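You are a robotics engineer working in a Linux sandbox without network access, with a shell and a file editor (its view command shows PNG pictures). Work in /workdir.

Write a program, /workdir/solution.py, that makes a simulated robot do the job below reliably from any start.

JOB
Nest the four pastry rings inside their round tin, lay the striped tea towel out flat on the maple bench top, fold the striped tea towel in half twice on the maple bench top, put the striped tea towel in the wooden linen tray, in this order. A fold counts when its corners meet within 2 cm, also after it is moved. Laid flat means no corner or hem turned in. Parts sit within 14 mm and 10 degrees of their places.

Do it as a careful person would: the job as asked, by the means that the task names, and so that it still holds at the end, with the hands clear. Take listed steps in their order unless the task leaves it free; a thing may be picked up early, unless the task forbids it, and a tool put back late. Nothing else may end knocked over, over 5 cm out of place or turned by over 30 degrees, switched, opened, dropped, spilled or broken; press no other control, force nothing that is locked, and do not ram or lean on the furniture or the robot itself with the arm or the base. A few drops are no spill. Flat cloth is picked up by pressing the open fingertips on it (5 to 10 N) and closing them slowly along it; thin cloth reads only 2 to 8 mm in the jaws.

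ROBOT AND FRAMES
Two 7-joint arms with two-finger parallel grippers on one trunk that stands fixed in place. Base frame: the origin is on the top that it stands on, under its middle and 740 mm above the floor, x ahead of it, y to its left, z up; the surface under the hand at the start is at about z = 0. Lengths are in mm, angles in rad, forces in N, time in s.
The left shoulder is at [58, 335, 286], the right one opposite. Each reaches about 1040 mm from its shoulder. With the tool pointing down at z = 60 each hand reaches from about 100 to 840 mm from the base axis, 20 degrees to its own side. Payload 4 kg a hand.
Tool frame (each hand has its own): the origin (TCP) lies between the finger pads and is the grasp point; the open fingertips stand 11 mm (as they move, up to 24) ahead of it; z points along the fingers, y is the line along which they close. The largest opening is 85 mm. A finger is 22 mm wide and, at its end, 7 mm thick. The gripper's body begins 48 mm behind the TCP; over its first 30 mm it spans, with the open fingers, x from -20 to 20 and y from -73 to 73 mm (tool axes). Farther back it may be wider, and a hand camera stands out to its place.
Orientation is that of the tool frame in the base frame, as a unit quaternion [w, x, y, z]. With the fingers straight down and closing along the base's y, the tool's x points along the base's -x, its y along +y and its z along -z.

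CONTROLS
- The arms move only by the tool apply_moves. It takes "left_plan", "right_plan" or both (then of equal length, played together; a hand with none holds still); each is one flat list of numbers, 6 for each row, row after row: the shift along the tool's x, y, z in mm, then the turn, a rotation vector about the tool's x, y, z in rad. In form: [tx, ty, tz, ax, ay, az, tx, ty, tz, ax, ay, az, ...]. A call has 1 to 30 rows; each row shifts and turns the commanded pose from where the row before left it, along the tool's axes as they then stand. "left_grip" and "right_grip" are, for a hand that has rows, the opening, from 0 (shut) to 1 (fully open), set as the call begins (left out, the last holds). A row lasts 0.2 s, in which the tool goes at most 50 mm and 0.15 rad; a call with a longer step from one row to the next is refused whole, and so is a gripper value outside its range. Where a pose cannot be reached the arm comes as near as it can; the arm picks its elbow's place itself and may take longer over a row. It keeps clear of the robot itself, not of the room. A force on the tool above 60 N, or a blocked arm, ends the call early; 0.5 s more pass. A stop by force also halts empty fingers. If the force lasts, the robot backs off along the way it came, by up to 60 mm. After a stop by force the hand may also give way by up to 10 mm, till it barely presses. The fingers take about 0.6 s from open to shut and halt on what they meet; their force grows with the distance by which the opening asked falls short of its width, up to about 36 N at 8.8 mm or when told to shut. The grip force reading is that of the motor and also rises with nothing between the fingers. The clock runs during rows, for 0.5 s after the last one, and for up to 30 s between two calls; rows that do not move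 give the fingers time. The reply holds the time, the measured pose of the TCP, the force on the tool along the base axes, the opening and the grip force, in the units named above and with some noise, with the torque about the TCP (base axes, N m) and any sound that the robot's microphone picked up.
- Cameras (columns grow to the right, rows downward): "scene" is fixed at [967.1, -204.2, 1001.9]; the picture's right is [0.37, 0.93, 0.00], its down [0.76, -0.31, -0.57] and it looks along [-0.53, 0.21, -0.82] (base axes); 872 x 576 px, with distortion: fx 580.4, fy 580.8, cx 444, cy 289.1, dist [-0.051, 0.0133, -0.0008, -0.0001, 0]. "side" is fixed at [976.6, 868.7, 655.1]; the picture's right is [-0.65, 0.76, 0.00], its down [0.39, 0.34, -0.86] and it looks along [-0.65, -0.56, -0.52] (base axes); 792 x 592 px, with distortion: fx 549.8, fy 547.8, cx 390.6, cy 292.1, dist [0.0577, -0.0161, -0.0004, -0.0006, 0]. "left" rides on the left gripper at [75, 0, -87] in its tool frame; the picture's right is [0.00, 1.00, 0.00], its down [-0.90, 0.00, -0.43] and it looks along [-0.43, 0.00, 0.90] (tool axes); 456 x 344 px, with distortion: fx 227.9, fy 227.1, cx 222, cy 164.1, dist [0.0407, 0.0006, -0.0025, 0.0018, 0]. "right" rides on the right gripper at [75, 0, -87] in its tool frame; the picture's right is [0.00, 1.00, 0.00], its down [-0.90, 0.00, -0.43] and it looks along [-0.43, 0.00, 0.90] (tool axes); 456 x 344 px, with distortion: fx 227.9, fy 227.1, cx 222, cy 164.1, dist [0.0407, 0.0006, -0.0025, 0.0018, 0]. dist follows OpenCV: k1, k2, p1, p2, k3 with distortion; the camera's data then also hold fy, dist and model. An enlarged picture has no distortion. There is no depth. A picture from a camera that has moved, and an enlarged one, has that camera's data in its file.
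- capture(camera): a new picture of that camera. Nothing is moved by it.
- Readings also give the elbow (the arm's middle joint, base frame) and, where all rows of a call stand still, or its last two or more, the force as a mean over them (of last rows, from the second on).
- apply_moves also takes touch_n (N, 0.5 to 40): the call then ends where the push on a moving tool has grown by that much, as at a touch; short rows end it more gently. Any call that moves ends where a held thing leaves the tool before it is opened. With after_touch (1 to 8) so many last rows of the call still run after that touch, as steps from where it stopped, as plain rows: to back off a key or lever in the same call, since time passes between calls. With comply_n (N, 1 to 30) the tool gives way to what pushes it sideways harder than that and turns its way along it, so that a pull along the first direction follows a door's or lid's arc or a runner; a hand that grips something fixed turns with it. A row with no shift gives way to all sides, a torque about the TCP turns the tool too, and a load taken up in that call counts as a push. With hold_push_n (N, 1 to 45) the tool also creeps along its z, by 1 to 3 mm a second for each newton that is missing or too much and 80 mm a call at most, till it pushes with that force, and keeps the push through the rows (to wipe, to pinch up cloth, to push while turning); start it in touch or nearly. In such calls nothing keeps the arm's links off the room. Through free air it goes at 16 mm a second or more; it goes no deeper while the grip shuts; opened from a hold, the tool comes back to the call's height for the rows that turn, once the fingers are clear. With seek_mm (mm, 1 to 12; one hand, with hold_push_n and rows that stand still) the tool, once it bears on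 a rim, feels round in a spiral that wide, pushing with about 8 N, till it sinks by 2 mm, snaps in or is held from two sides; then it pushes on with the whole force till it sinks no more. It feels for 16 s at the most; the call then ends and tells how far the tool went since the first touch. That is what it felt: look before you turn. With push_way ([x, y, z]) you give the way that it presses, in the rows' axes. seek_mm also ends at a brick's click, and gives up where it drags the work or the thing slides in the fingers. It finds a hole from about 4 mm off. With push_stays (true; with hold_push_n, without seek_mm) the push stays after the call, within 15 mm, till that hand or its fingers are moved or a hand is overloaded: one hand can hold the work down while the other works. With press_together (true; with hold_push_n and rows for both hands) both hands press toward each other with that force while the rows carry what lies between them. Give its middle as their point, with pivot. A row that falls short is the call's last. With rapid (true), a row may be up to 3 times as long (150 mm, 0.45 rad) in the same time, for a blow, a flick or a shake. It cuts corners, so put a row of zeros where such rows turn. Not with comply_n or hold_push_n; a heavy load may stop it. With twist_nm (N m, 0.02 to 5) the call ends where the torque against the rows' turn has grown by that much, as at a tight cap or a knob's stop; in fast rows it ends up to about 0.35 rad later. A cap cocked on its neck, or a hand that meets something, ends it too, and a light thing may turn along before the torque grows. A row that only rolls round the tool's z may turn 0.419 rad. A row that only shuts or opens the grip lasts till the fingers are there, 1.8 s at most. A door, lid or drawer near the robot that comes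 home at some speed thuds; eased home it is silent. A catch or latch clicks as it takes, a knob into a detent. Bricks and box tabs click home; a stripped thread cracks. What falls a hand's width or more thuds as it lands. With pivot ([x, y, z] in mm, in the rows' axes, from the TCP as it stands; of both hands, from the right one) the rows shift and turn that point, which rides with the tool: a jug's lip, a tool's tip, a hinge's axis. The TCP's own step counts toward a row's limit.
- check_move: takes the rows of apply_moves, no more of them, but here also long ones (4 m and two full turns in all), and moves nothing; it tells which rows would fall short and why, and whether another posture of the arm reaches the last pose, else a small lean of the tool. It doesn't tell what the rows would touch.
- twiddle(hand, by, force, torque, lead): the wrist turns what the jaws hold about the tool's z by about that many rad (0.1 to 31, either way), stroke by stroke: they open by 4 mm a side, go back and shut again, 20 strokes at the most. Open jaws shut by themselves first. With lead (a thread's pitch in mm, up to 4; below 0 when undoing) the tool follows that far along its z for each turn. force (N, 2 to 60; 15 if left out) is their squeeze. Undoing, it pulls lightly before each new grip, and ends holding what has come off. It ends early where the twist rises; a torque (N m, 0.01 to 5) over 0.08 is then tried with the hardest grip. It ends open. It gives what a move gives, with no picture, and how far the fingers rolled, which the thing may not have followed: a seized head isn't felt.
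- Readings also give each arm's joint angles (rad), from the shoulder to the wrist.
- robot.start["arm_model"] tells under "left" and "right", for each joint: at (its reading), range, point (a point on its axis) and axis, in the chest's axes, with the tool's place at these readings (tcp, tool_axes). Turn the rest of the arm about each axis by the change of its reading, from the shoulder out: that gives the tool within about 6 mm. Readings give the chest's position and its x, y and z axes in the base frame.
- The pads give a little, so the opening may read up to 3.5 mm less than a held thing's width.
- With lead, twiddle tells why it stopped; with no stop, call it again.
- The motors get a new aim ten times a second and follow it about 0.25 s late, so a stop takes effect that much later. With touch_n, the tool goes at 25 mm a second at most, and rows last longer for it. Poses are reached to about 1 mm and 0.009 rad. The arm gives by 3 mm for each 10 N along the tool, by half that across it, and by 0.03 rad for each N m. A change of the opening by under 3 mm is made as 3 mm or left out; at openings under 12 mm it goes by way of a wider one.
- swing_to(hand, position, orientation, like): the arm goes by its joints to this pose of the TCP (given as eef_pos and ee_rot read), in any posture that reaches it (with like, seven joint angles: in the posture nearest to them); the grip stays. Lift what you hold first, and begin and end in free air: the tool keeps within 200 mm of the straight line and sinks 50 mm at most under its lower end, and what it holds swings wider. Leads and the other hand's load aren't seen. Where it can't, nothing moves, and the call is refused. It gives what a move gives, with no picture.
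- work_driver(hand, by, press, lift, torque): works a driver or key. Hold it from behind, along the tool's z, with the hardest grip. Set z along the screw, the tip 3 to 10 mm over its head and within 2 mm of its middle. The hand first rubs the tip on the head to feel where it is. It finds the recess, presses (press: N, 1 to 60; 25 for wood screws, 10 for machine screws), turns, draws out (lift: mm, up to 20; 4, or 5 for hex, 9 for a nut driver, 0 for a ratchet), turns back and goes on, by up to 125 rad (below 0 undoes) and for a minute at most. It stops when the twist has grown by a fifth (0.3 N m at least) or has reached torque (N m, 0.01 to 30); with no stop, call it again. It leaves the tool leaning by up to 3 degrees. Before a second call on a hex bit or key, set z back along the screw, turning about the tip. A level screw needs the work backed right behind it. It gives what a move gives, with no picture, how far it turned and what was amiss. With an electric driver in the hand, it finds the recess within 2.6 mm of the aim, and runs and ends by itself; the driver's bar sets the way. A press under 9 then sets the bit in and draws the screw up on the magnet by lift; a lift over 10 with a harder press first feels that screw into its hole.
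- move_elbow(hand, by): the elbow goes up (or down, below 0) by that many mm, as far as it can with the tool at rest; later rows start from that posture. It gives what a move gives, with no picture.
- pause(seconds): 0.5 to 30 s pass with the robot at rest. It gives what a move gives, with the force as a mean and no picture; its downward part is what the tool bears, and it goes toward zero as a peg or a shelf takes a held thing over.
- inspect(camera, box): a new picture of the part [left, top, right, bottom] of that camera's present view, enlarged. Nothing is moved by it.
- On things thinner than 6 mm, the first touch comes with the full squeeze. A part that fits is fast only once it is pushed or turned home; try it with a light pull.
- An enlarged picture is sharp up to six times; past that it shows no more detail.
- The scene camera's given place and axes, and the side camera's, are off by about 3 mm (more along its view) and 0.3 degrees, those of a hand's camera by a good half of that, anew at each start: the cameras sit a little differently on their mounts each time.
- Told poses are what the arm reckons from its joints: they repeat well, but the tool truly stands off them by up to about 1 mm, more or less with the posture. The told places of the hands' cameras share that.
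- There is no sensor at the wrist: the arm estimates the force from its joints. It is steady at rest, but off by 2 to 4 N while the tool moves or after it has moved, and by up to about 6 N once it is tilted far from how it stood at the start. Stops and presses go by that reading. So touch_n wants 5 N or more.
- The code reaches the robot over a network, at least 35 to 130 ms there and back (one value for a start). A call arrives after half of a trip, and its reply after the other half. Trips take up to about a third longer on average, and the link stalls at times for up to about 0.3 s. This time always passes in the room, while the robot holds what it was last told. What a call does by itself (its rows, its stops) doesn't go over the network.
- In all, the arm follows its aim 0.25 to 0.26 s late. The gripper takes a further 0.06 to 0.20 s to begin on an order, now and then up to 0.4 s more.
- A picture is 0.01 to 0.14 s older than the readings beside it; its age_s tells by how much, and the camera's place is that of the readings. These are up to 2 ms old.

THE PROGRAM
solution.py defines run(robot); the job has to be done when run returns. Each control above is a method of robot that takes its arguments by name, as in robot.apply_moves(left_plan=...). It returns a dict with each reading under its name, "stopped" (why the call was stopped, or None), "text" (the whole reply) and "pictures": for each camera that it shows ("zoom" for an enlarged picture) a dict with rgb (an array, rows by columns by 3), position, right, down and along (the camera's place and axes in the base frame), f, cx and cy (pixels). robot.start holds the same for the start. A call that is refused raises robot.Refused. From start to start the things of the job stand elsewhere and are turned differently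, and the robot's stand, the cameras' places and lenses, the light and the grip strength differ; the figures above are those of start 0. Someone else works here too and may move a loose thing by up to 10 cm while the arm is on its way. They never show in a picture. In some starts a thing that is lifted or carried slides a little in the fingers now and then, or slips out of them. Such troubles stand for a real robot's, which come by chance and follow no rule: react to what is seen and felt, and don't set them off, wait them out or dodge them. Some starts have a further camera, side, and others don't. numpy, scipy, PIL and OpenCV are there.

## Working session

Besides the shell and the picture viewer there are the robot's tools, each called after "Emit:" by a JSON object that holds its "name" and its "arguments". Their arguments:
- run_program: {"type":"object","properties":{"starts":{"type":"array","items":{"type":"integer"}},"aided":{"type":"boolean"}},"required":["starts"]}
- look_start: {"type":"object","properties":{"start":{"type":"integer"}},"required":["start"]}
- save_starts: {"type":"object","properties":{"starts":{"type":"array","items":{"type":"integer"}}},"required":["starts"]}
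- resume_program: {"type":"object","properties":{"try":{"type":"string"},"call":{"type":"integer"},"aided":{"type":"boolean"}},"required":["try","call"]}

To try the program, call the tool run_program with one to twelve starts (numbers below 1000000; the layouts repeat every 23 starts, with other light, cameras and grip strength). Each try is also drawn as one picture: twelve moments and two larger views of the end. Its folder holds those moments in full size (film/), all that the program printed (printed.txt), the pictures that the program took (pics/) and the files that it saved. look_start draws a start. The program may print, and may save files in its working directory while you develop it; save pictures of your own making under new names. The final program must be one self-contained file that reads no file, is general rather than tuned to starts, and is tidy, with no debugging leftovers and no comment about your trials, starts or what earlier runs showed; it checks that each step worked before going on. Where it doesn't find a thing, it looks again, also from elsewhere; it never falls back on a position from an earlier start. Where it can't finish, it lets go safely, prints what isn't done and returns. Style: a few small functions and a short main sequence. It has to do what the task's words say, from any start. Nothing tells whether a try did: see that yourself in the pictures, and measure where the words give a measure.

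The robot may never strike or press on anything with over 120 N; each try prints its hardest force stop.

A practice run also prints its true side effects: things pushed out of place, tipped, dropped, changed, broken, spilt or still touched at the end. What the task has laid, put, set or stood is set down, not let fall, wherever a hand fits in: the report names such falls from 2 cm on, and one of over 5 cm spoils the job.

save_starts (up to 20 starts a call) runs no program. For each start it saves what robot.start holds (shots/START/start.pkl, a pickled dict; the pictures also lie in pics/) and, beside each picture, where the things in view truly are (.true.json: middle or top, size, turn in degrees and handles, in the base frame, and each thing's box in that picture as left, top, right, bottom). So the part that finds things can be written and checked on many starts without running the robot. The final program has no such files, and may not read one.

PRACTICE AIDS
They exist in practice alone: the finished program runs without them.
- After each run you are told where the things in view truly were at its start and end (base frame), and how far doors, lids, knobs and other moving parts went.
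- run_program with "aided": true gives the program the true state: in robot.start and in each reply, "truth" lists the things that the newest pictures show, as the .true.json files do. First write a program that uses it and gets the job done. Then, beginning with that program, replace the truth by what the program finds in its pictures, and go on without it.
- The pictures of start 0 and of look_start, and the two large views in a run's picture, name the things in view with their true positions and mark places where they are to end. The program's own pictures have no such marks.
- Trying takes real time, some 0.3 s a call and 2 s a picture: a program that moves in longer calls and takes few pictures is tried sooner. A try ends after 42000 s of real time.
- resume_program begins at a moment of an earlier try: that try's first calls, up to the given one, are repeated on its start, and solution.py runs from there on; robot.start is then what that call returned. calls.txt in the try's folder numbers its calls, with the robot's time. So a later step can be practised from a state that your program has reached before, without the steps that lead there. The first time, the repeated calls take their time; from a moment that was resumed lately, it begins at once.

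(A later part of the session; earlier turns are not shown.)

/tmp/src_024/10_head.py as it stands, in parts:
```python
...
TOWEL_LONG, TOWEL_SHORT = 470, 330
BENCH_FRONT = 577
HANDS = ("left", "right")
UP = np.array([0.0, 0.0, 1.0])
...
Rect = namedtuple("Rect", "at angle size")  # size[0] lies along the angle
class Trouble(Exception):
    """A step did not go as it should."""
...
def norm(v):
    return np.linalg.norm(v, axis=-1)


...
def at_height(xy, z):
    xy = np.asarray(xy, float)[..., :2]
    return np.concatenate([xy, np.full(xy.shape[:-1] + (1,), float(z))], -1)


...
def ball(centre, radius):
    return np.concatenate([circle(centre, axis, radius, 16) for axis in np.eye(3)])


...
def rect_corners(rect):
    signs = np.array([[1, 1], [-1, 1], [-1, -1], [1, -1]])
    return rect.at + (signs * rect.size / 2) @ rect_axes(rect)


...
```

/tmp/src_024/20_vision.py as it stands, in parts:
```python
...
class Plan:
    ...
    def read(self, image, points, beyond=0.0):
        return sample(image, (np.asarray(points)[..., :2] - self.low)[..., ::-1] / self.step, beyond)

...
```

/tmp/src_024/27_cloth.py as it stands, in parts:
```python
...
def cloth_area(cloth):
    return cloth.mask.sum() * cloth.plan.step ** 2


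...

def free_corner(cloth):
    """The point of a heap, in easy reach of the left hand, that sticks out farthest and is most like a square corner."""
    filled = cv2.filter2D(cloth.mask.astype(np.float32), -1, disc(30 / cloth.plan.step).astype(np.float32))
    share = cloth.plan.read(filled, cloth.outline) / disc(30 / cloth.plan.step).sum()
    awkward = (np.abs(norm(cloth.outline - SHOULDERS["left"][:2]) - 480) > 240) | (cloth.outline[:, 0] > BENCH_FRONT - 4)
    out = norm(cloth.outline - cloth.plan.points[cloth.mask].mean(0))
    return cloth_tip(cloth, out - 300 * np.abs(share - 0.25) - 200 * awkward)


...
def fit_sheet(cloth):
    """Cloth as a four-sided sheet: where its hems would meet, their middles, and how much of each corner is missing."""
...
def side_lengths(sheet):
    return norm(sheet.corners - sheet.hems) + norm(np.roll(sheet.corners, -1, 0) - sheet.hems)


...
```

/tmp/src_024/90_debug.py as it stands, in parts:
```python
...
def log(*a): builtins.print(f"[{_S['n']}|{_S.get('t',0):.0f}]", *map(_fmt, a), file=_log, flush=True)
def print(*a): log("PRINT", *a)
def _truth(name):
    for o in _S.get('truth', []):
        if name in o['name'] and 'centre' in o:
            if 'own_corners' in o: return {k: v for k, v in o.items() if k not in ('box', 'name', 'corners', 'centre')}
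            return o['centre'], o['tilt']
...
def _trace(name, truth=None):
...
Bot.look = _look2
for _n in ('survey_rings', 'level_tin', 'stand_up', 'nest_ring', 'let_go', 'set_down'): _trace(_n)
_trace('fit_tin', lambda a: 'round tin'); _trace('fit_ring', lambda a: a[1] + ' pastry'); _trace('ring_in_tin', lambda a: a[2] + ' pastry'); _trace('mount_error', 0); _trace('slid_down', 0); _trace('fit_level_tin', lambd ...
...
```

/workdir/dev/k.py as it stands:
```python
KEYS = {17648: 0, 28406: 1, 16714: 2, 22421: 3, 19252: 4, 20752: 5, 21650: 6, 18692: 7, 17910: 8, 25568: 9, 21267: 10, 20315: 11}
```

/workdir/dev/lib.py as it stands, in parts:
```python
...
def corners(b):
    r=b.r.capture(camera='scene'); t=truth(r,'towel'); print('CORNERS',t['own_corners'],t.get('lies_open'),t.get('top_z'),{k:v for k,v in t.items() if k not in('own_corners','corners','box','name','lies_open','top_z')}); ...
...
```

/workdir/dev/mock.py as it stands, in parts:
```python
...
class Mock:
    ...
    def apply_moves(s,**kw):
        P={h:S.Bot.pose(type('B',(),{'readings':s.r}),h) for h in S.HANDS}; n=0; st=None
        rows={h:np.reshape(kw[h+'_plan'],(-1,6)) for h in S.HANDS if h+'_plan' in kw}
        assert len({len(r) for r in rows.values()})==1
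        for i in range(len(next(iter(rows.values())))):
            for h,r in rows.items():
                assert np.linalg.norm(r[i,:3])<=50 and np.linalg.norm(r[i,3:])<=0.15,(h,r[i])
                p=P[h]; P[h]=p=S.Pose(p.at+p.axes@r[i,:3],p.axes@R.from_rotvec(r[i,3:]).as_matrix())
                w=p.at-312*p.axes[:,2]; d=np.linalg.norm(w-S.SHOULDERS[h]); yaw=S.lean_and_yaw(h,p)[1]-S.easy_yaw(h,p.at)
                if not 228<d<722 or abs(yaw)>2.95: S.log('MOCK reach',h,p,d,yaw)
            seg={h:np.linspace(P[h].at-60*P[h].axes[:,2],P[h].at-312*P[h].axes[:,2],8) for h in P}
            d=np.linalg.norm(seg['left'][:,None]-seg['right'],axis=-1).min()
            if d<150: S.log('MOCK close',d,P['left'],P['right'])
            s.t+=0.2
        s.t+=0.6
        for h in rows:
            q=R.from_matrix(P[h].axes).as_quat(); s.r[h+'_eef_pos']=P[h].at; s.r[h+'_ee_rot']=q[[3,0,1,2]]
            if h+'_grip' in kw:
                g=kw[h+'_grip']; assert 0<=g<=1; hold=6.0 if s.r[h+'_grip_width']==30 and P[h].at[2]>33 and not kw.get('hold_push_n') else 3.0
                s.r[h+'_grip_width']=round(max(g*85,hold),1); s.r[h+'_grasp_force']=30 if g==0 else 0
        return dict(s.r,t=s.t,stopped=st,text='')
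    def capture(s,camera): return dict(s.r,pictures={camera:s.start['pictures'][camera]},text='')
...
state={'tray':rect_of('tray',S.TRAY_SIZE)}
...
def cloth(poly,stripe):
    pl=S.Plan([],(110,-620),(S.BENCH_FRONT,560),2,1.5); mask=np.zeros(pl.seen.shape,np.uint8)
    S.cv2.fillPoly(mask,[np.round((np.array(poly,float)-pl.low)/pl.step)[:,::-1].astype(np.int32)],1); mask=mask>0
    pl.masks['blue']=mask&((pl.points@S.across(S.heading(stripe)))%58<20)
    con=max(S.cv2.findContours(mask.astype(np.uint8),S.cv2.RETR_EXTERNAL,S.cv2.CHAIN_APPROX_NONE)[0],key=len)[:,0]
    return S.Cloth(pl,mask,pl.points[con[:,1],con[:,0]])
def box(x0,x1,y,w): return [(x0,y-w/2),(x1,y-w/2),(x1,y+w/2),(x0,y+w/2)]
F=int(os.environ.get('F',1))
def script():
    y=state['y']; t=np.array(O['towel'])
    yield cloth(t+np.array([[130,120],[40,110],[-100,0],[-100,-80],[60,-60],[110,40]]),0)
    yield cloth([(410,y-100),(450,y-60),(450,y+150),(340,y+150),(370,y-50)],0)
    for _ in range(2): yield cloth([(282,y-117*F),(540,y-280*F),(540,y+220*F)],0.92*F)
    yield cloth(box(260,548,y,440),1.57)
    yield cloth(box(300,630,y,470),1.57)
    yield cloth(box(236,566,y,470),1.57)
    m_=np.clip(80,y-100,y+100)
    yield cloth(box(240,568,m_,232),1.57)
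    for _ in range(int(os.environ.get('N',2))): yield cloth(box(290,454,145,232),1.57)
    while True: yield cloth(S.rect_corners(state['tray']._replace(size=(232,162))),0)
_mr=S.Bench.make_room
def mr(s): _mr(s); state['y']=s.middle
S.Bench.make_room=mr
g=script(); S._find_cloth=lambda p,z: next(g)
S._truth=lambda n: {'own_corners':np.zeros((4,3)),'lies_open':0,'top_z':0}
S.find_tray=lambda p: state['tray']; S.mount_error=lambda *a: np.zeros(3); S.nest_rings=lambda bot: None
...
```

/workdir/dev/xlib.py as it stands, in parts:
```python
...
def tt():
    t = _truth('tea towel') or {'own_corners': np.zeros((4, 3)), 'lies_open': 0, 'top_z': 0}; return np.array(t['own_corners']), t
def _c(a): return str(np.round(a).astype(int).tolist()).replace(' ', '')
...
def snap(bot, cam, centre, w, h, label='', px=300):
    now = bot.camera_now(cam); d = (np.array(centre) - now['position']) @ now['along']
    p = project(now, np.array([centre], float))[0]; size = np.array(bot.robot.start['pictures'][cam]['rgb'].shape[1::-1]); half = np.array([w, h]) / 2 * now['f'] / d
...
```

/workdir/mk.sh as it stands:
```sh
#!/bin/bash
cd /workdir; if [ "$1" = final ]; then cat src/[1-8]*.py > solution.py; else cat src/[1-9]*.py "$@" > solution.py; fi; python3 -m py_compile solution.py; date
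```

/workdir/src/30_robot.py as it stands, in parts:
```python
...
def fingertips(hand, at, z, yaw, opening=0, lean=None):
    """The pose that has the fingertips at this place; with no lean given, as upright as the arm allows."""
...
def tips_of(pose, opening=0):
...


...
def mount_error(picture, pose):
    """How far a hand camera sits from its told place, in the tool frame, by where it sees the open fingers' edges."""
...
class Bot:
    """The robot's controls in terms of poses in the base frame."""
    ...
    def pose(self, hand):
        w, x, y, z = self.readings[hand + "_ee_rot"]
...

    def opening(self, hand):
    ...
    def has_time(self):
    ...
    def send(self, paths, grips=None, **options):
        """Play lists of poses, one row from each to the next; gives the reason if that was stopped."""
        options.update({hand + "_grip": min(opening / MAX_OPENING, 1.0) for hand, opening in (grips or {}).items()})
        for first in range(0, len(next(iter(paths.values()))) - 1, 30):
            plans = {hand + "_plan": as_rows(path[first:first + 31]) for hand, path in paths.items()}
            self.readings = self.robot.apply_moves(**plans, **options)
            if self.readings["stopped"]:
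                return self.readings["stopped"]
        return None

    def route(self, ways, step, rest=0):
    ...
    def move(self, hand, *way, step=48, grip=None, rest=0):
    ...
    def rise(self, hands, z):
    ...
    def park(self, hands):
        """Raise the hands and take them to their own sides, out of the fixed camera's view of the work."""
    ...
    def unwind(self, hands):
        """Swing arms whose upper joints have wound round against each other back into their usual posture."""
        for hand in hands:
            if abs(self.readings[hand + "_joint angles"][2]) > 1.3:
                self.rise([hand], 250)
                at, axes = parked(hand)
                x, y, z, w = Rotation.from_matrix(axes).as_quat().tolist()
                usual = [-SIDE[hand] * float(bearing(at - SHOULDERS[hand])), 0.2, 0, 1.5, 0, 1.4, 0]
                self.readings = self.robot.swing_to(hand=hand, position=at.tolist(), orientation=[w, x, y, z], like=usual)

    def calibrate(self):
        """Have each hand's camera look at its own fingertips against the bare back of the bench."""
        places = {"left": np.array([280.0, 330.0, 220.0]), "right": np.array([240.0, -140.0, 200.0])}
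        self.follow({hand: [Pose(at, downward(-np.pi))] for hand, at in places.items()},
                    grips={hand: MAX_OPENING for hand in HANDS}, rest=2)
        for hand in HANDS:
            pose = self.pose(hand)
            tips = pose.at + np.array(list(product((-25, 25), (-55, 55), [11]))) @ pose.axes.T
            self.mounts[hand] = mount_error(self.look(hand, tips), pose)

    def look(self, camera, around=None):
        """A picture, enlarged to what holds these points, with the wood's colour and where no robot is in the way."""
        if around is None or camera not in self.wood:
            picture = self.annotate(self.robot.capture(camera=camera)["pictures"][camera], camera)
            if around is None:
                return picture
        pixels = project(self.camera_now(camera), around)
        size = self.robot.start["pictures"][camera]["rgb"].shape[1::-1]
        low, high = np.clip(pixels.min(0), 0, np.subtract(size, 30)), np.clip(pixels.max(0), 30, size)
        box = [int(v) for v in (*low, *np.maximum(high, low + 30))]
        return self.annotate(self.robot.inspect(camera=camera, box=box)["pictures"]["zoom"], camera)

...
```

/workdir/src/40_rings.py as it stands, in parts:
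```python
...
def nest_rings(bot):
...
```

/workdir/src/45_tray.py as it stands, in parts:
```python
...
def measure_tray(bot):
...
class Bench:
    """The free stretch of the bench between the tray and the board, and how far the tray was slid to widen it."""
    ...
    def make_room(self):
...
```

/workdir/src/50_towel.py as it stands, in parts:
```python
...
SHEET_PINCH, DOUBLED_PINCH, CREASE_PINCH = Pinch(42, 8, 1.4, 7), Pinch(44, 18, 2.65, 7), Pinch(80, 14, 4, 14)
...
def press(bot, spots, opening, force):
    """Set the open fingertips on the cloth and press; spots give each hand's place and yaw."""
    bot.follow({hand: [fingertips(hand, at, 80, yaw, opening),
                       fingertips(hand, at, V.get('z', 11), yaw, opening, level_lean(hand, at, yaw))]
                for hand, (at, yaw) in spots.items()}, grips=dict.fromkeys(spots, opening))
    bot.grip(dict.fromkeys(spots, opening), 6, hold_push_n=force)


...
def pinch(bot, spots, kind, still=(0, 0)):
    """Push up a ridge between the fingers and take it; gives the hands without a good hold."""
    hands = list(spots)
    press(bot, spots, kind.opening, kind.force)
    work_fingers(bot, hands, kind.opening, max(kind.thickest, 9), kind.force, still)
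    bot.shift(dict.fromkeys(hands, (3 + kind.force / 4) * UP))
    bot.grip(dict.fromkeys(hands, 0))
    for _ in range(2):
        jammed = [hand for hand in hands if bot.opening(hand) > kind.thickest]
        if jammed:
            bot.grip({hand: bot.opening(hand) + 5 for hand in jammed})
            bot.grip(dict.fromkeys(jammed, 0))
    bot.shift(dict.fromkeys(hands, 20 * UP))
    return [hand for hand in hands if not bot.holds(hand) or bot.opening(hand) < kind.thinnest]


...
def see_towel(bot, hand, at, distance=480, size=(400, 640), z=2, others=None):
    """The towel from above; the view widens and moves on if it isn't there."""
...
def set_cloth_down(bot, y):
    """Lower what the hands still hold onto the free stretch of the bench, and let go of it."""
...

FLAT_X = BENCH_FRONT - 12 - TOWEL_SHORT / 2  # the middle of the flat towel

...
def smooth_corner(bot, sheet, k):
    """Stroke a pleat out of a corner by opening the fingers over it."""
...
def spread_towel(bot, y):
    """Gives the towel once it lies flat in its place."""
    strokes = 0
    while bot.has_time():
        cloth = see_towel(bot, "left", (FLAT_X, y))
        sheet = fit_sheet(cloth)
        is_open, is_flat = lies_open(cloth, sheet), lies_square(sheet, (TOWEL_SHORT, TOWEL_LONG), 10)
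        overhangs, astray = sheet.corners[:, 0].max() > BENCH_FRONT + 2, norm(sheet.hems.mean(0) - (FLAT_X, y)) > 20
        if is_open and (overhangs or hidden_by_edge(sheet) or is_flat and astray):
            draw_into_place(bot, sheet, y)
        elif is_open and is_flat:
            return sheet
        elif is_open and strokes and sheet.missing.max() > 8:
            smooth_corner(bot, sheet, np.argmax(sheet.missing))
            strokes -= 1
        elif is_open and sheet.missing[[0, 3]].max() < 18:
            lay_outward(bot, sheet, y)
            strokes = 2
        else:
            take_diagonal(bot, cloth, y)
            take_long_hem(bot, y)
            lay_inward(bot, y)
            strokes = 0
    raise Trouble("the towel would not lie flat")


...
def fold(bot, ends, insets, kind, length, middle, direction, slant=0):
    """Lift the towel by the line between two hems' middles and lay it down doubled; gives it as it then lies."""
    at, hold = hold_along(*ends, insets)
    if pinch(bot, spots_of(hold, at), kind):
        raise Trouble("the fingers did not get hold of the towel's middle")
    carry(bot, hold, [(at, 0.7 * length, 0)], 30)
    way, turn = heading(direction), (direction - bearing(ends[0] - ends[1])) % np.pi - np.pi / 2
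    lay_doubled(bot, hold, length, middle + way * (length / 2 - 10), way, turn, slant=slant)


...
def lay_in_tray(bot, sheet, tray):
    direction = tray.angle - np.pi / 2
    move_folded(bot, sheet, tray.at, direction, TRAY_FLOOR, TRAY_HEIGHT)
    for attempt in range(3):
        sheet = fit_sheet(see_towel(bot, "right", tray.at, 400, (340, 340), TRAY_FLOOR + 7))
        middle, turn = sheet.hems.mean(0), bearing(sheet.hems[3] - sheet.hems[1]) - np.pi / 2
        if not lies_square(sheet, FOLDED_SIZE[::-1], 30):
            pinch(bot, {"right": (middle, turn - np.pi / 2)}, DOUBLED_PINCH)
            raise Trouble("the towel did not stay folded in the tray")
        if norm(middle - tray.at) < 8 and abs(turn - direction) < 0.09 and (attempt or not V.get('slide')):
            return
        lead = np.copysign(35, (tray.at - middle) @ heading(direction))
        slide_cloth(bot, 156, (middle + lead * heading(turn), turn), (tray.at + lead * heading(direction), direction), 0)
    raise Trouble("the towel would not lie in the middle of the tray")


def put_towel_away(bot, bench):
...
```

```bash
cd /workdir; python3 - <<'E'
def sub(path, old, new):
    s=open(path).read(); assert s.count(old)==1,(path,old,s.count(old)); open(path,'w').write(s.replace(old,new))
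T='src/50_towel.py'
sub(T,"V.get('z', 11)","14"); sub(T,"opening), 6, hold_push_n","opening), 7, hold_push_n"); sub(T,"(3 + kind.force / 4) * UP","5 * UP")
sub(T,"BENCH_FRONT - 12 - TOWEL_SHORT","BENCH_FRONT - 16 - TOWEL_SHORT")
sub(T,"> BENCH_FRONT + 2,","> BENCH_FRONT - 3,"); sub(T,"overhangs or hidden_by_edge(sheet) or is_flat","overhangs or is_flat")
sub(T,'''    """Lift the towel by the line between two hems' middles and lay it down doubled; gives it as it then lies."""''','''    """Lift the towel by the line between two hems' middles and lay it down doubled."""''')
C='src/27_cloth.py'
sub(C,"def free_corner(cloth):","def free_corner(cloth, y):")
sub(C,'''    out = norm(cloth''','''    awkward |= np.abs(cloth.outline[:, 1] - y) > TOWEL_LONG / 2 + 40
    out = norm(cloth''')
s=open(C).read().rstrip('\n')+'\n\n\n'; open(C,'w').write(s)
R='src/30_robot.py'
sub(R,'''            self.readings = self.robot.apply_moves(**plans, **options)
''','''            try:
                self.readings = self.robot.apply_moves(**plans, **options)
            except self.robot.Refused as refusal:
                raise Trouble(f"a move was refused: {refusal}") from refusal
''')
sub(R,'''                self.readings = self.robot.swing_to(hand=hand, position=at.tolist(), orientation=[w, x, y, z], like=usual)
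''','''                with suppress(self.robot.Refused):
                    self.readings = self.robot.swing_to(hand=hand, position=at.tolist(), orientation=[w, x, y, z],
                                                        like=usual)
''')
s=open(R).read().rstrip('\n')+'\n\n\n'; open(R,'w').write(s)
E
cat > src/80_main.py <<'E'
# ---------------------------------------------------------------- the job

def attempt(steps):
    """Take named steps in order; at the first that fails, print it and those after it as not done."""
    for number, step in enumerate(steps.values()):
        try:
            step()
        except Trouble as trouble:
            print(f"Not done, because {trouble}:", "; ".join(list(steps)[number:]))
            return


def run(robot):
    bot = Bot(robot)
    bench = Bench(bot)
    attempt({"get ready": bot.calibrate,
             "nest the rings in their tin": lambda: nest_rings(bot),
             "lay the towel flat, fold it twice and put it in the tray": lambda: put_towel_away(bot, bench)})
    attempt({"slide the tray back to its place": bench.restore})
    attempt({"take the hands clear": lambda: bot.park(HANDS)})
E
python3 - <<'E'
def sub(path, old, new):
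    s=open(path).read(); assert s.count(old)==1,(path,old,s.count(old)); open(path,'w').write(s.replace(old,new))
sub('/workdir/src/30_robot.py','''            self.mounts[hand] = mount_error(self.look(hand, tips), pose)
''','''            self.mounts[hand] = mount_error(self.look(hand, tips), pose)
        self.park(HANDS)
''')
sub('/workdir/src/90_debug.py',"'let_go'","'let_go_of_ring'")
sub('/workdir/src/50_towel.py',"for attempt in range(3):","for count in range(3):")
sub('/workdir/src/50_towel.py',"(attempt or not","(count or not")
E
cat > dev/hooks.py <<'E'

V = {}
_find_cloth = find_cloth
def find_cloth(picture, z):
    cl = _find_cloth(picture, z)
    try:
        c, t = tt(); s = fit_sheet(cl)
        gap = max(norm(a - b) for a in c for b in c)
        log('SEEN', f"open {t['lies_open']} top {t['top_z']:.0f} area {cloth_area(cl) / TOWEL_LONG / TOWEL_SHORT:.2f} miss {_c(s.missing)} len {_c(side_lengths(s))} pairs {norm(c[0] - c[1]):.0f},{norm(c[2] - c[3]):.0f} all {gap:.0f}", 'T', _c(c), 'S', _c(s.corners))
    except Exception as e: log('SEEN ?', repr(e))
    return cl
_pinch = pinch
def pinch(bot, spots, kind, still=(0, 0)):
    n = _S['n']; r = _pinch(bot, spots, kind, still)
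    steps = max(5, int(np.ceil((kind.opening - max(kind.thickest, 9)) / 9.5)))
    log('PINCH', *[f"{h[0]}{bot.opening(h)}/{bot.readings[h + '_grasp_force']:.0f}" for h in spots], 'jam' * ((_S['n'] - n - 5 - steps) // 2))
    if V.get('snap') and kind.force > 10:
        for h in spots: snap(bot, h, tips_of(bot.pose(h)), 110, 90, f'{h[0]} w{bot.opening(h)}', 250)
    return r
_carry = carry
def carry(bot, hold, way, step=48, rest=0, lean=None):
    _carry(bot, hold, way, step, rest, lean)
    if V.get('lay') and V.get('aided'): state(bot, 'hang' if rest else 'laid')
_lay_doubled = lay_doubled
def lay_doubled(*a, **k):
    V['lay'] = 1
    try: _lay_doubled(*a, **k)
    finally: V['lay'] = 0
def _step(name):
    f = globals()[name]
    def g(*a, **k):
        log('STEP', name + (str(a[2]) if name == 'smooth_corner' else '')); r = f(*a, **k)
        if name == 'stretch': log('span', r)
        if name == 'spread_towel': log('STAGE flat')
        if name == 'nest_rings': log('STAGE room')
        if name == 'lay_in_tray': log('STAGE tray', a[2], _truth('linen tray'))
        return r
    globals()[name] = g
for _n in ('nest_rings', 'spread_towel', 'take_diagonal', 'take_long_hem', 'lay_inward', 'lay_outward', 'draw_into_place', 'smooth_corner', 'fold_across', 'fold_along', 'move_folded', 'slide_tray', 'slide_cloth', 'stretch', 'set_cloth_down', 'lay_in_tray'): _step(_n)
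_trace('measure_wooden', lambda a: 'linen tray' if a[1] == 'right' else 'drying')
E
cat > dev/q4.py <<'E'
PATIENCE = 520
def tail_view(bot, sheet, label):
    """low look at the corner stack from the right"""
    at = sheet.corners[2] + [15, 0]; bot.park(['left'])
    bot.move('right', fingertips('right', at + [0, -95], 120, -1.5 * np.pi, 85, np.array([0, 0.35])), fingertips('right', at + [0, -75], 50, -1.5 * np.pi, 85, np.array([0, 0.35])), grip=85, rest=1)
    bot.look('right', ball(at_height(at, 8), 45)); snap(bot, 'right', at_height(at, 8), 100, 60, label, 330); bot.rise(['right'], 150)
_spread = spread_towel
def spread_towel(bot, y):
    sheet = _spread(bot, y)
    if V['iron']:
        for k in V['iron']: smooth_corner(bot, sheet, k)
        sheet = fit_sheet(see_towel(bot, "left", (FLAT_X, y)))
    return sheet
_fold_along = fold_along
def fold_along(bot, sheet, y):
    sheet = _fold_along(bot, sheet, y)
    try: tail_view(bot, sheet, 'folded')
    except Trouble as e: print(e); bot.park(HANDS)
    return sheet
_ls = lies_square
def lies_square(sheet, size, slack):
    ok = _ls(sheet, size, slack)
    if not ok and slack > 10: log('CHECK not square', slack); return _ls(sheet, size, 30)
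    return ok
_run0 = _run
def _run(robot):
    global CREASE_PINCH, PATIENCE
    bot = Bot(robot); bench = Bench(bot)
    k = KEYS.get(int(abs(sum(robot.start['pictures']['scene']['position'])) * 10), 0)
    CREASE_PINCH = CREASE_PINCH._replace(force=(10.5, 18)[k % 2])
    V.update(aided=1, snap=1, slide=1, iron=((), (0, 3), (3, 2))[k % 3]); log('gap', V['iron'], CREASE_PINCH.force)
    try:
        attempt({"ready": bot.calibrate, "rings": lambda: nest_rings(bot), "towel": lambda: put_towel_away(bot, bench)})
        V['snap'] = 0
        if _S['t'] < 520:
            log('STAGE again'); tray = measure_tray(bot); PATIENCE = _S['t'] + 150; V['iron'] = ()
            pinch(bot, {"right": (tray.at, tray.angle - np.pi)}, DOUBLED_PINCH); set_cloth_down(bot, bench.folding_y)
            bench.make_room()
            while bot.has_time():
                try: spread_towel(bot, bench.middle); break
                except Trouble as e: print(e); set_cloth_down(bot, bench.folding_y)
    finally:
        if _T: cv2.imwrite('exp.png', np.hstack([cv2.resize(i, (int(i.shape[1] * 200 / i.shape[0]), 200)) for i in _T]))
E
python3 dev/keys.py 2,3,6,11,12,15,16,18,19,20,21,22 > dev/k.py; ./mk.sh dev/xlib.py dev/k.py dev/hooks.py dev/q4.py
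python3 - <<'E'
s=open('/workdir/dev/mock.py').read()
a=s.index("def script():"); b=s.index("_mr=S.Bench.make_room")
s=s[:a]+'''def script():
    y=state['y']; t=np.array(O['towel']); fy=np.clip(105,y-95,y+95)
    yield cloth(t+np.array([[130,120],[40,110],[-100,0],[-100,-80],[60,-60],[110,40]]),0)
    yield cloth([(410,y-100),(450,y-60),(450,y+150),(340,y+150),(370,y-50)],0)
    for _ in range(2): yield cloth([(282,y-117*F),(540,y-280*F),(540,y+220*F)],0.92*F)
    yield cloth(box(260,548,y,440),1.57)
    yield cloth(box(300,630,y,470),1.57)
    b=box(232,564,y,470); yield cloth(b[:3]+[(252,y+235),(232,y+215)],1.57)
    yield cloth(b,1.57)
    if S.V.get('iron'): yield cloth(b,1.57)
    yield cloth(box(232,564,fy,232),1.57)
    yield cloth(S.rect_corners(S.Rect(np.array([285.,fy+10]),-0.17,(167,238))),1.57)
    for _ in range(2): yield cloth(S.rect_corners(state['tray']._replace(size=(232,162))),0)
    while True: yield cloth(b,1.57)
'''+s[b:]
s=s.replace("hold=6.0 if","hold=6.0 if 1 and").replace("else 3.0","else 4.5").replace("S._truth=lambda n:","S.state=lambda *a: None\nS._truth=lambda n:")
s=s.replace("return dict(s.r,t=s.t,stopped=st,text='')","s.r['t']=s.t; return dict(s.r,stopped=st,text='')")
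open('/workdir/dev/mock.py','w').write(s)
E
for l in 2 3 6 11 15 19 22; do echo "-- $l"; python3 dev/mock.py $l 2>&1 | tail -12; done
```

```text
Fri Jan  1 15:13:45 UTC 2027
-- 2
[151|237] MOCK reach right P([197.0, -67.0, 60.0]) 217.91 -2.66 x3
[188|302] STAGE tray Rect([395.0, -205.0] 17.0 [320, 260]) {own_corners:[[0.0, 0.0, 0.0], [0.0, 0.0, 0.0], [0.0, 0.0, 0.0], [0.0, 0.0, 0.0]],lies_open 
-- 3
[151|231] MOCK reach right P([197.0, -67.0, 60.0]) 217.91 -2.66 x3
[180|282] MOCK close 146.43 P([463.0, -256.0, 102.0]) P([311.0, -222.0, 102.0]) x5
[188|298] STAGE tray Rect([395.0, -205.0] -13.0 [320, 260]) {own_corners:[[0.0, 0.0, 0.0], [0.0, 0.0, 0.0], [0.0, 0.0, 0.0], [0.0, 0.0, 0.0]],lies_ope 
-- 6
[144|222] MOCK reach right P([197.0, -67.0, 60.0]) 217.91 -2.66 x3
[173|272] MOCK close 149.96 P([466.0, -191.0, 114.0]) P([323.0, -242.0, 113.0]) 
[181|288] STAGE tray Rect([395.0, -205.0] 3.0 [320, 260]) {own_corners:[[0.0, 0.0, 0.0], [0.0, 0.0, 0.0], [0.0, 0.0, 0.0], [0.0, 0.0, 0.0]],lies_open: 
-- 11
[126|199] MOCK reach right P([197.0, -67.0, 60.0]) 217.91 -2.66 x3
[162|261] MOCK close 141.04 P([469.0, -142.0, 131.0]) P([329.0, -158.0, 130.0]) x4
[163|265] STAGE tray Rect([395.0, -205.0] -11.0 [320, 260]) {own_corners:[[0.0, 0.0, 0.0], [0.0, 0.0, 0.0], [0.0, 0.0, 0.0], [0.0, 0.0, 0.0]],lies_ope 
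-- 15
[144|222] MOCK reach right P([197.0, -67.0, 60.0]) 217.91 -2.66 x3
[180|283] MOCK close 146.39 P([466.0, -130.0, 132.0]) P([324.0, -167.0, 130.0]) x2
[181|288] STAGE tray Rect([395.0, -205.0] -4.0 [320, 260]) {own_corners:[[0.0, 0.0, 0.0], [0.0, 0.0, 0.0], [0.0, 0.0, 0.0], [0.0, 0.0, 0.0]],lies_open 
-- 19
[144|221] MOCK reach right P([197.0, -67.0, 60.0]) 217.91 -2.66 x3
[173|272] MOCK close 144.96 P([467.0, -135.0, 114.0]) P([325.0, -165.0, 113.0]) x3
[181|288] STAGE tray Rect([395.0, -205.0] -6.0 [320, 260]) {own_corners:[[0.0, 0.0, 0.0], [0.0, 0.0, 0.0], [0.0, 0.0, 0.0], [0.0, 0.0, 0.0]],lies_open 
-- 22
[144|226] MOCK reach right P([197.0, -67.0, 60.0]) 217.91 -2.66 x3
[181|291] STAGE tray Rect([395.0, -205.0] 4.0 [320, 260]) {own_corners:[[0.0, 0.0, 0.0], [0.0, 0.0, 0.0], [0.0, 0.0, 0.0], [0.0, 0.0, 0.0]],lies_open: 
```

```bash
cd /workdir; sed -i 's/np.array(\[0, 0.35\])/np.array([-0.25, 0.3])/g' dev/q4.py; ./mk.sh dev/xlib.py dev/k.py dev/hooks.py dev/q4.py; python3 dev/mock.py 6 | cut -c1-100; cat dev/k.py
```

```text
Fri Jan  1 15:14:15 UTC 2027
[173|272] MOCK close 149.96 P([466.0, -191.0, 114.0]) P([323.0, -242.0, 113.0]) 
[181|288] STAGE tray Rect([395.0, -205.0] 3.0 [320, 260]) {own_corners:[[0.0, 0.0, 0.0], [0.0, 0.0, 
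KEYS = {25568: 5, 22776: 1, 18660: 2, 16221: 3, 15513: 4, 25218: 6, 18385: 7, 28601: 8, 11809: 9, 22223: 10, 18603: 11}
```

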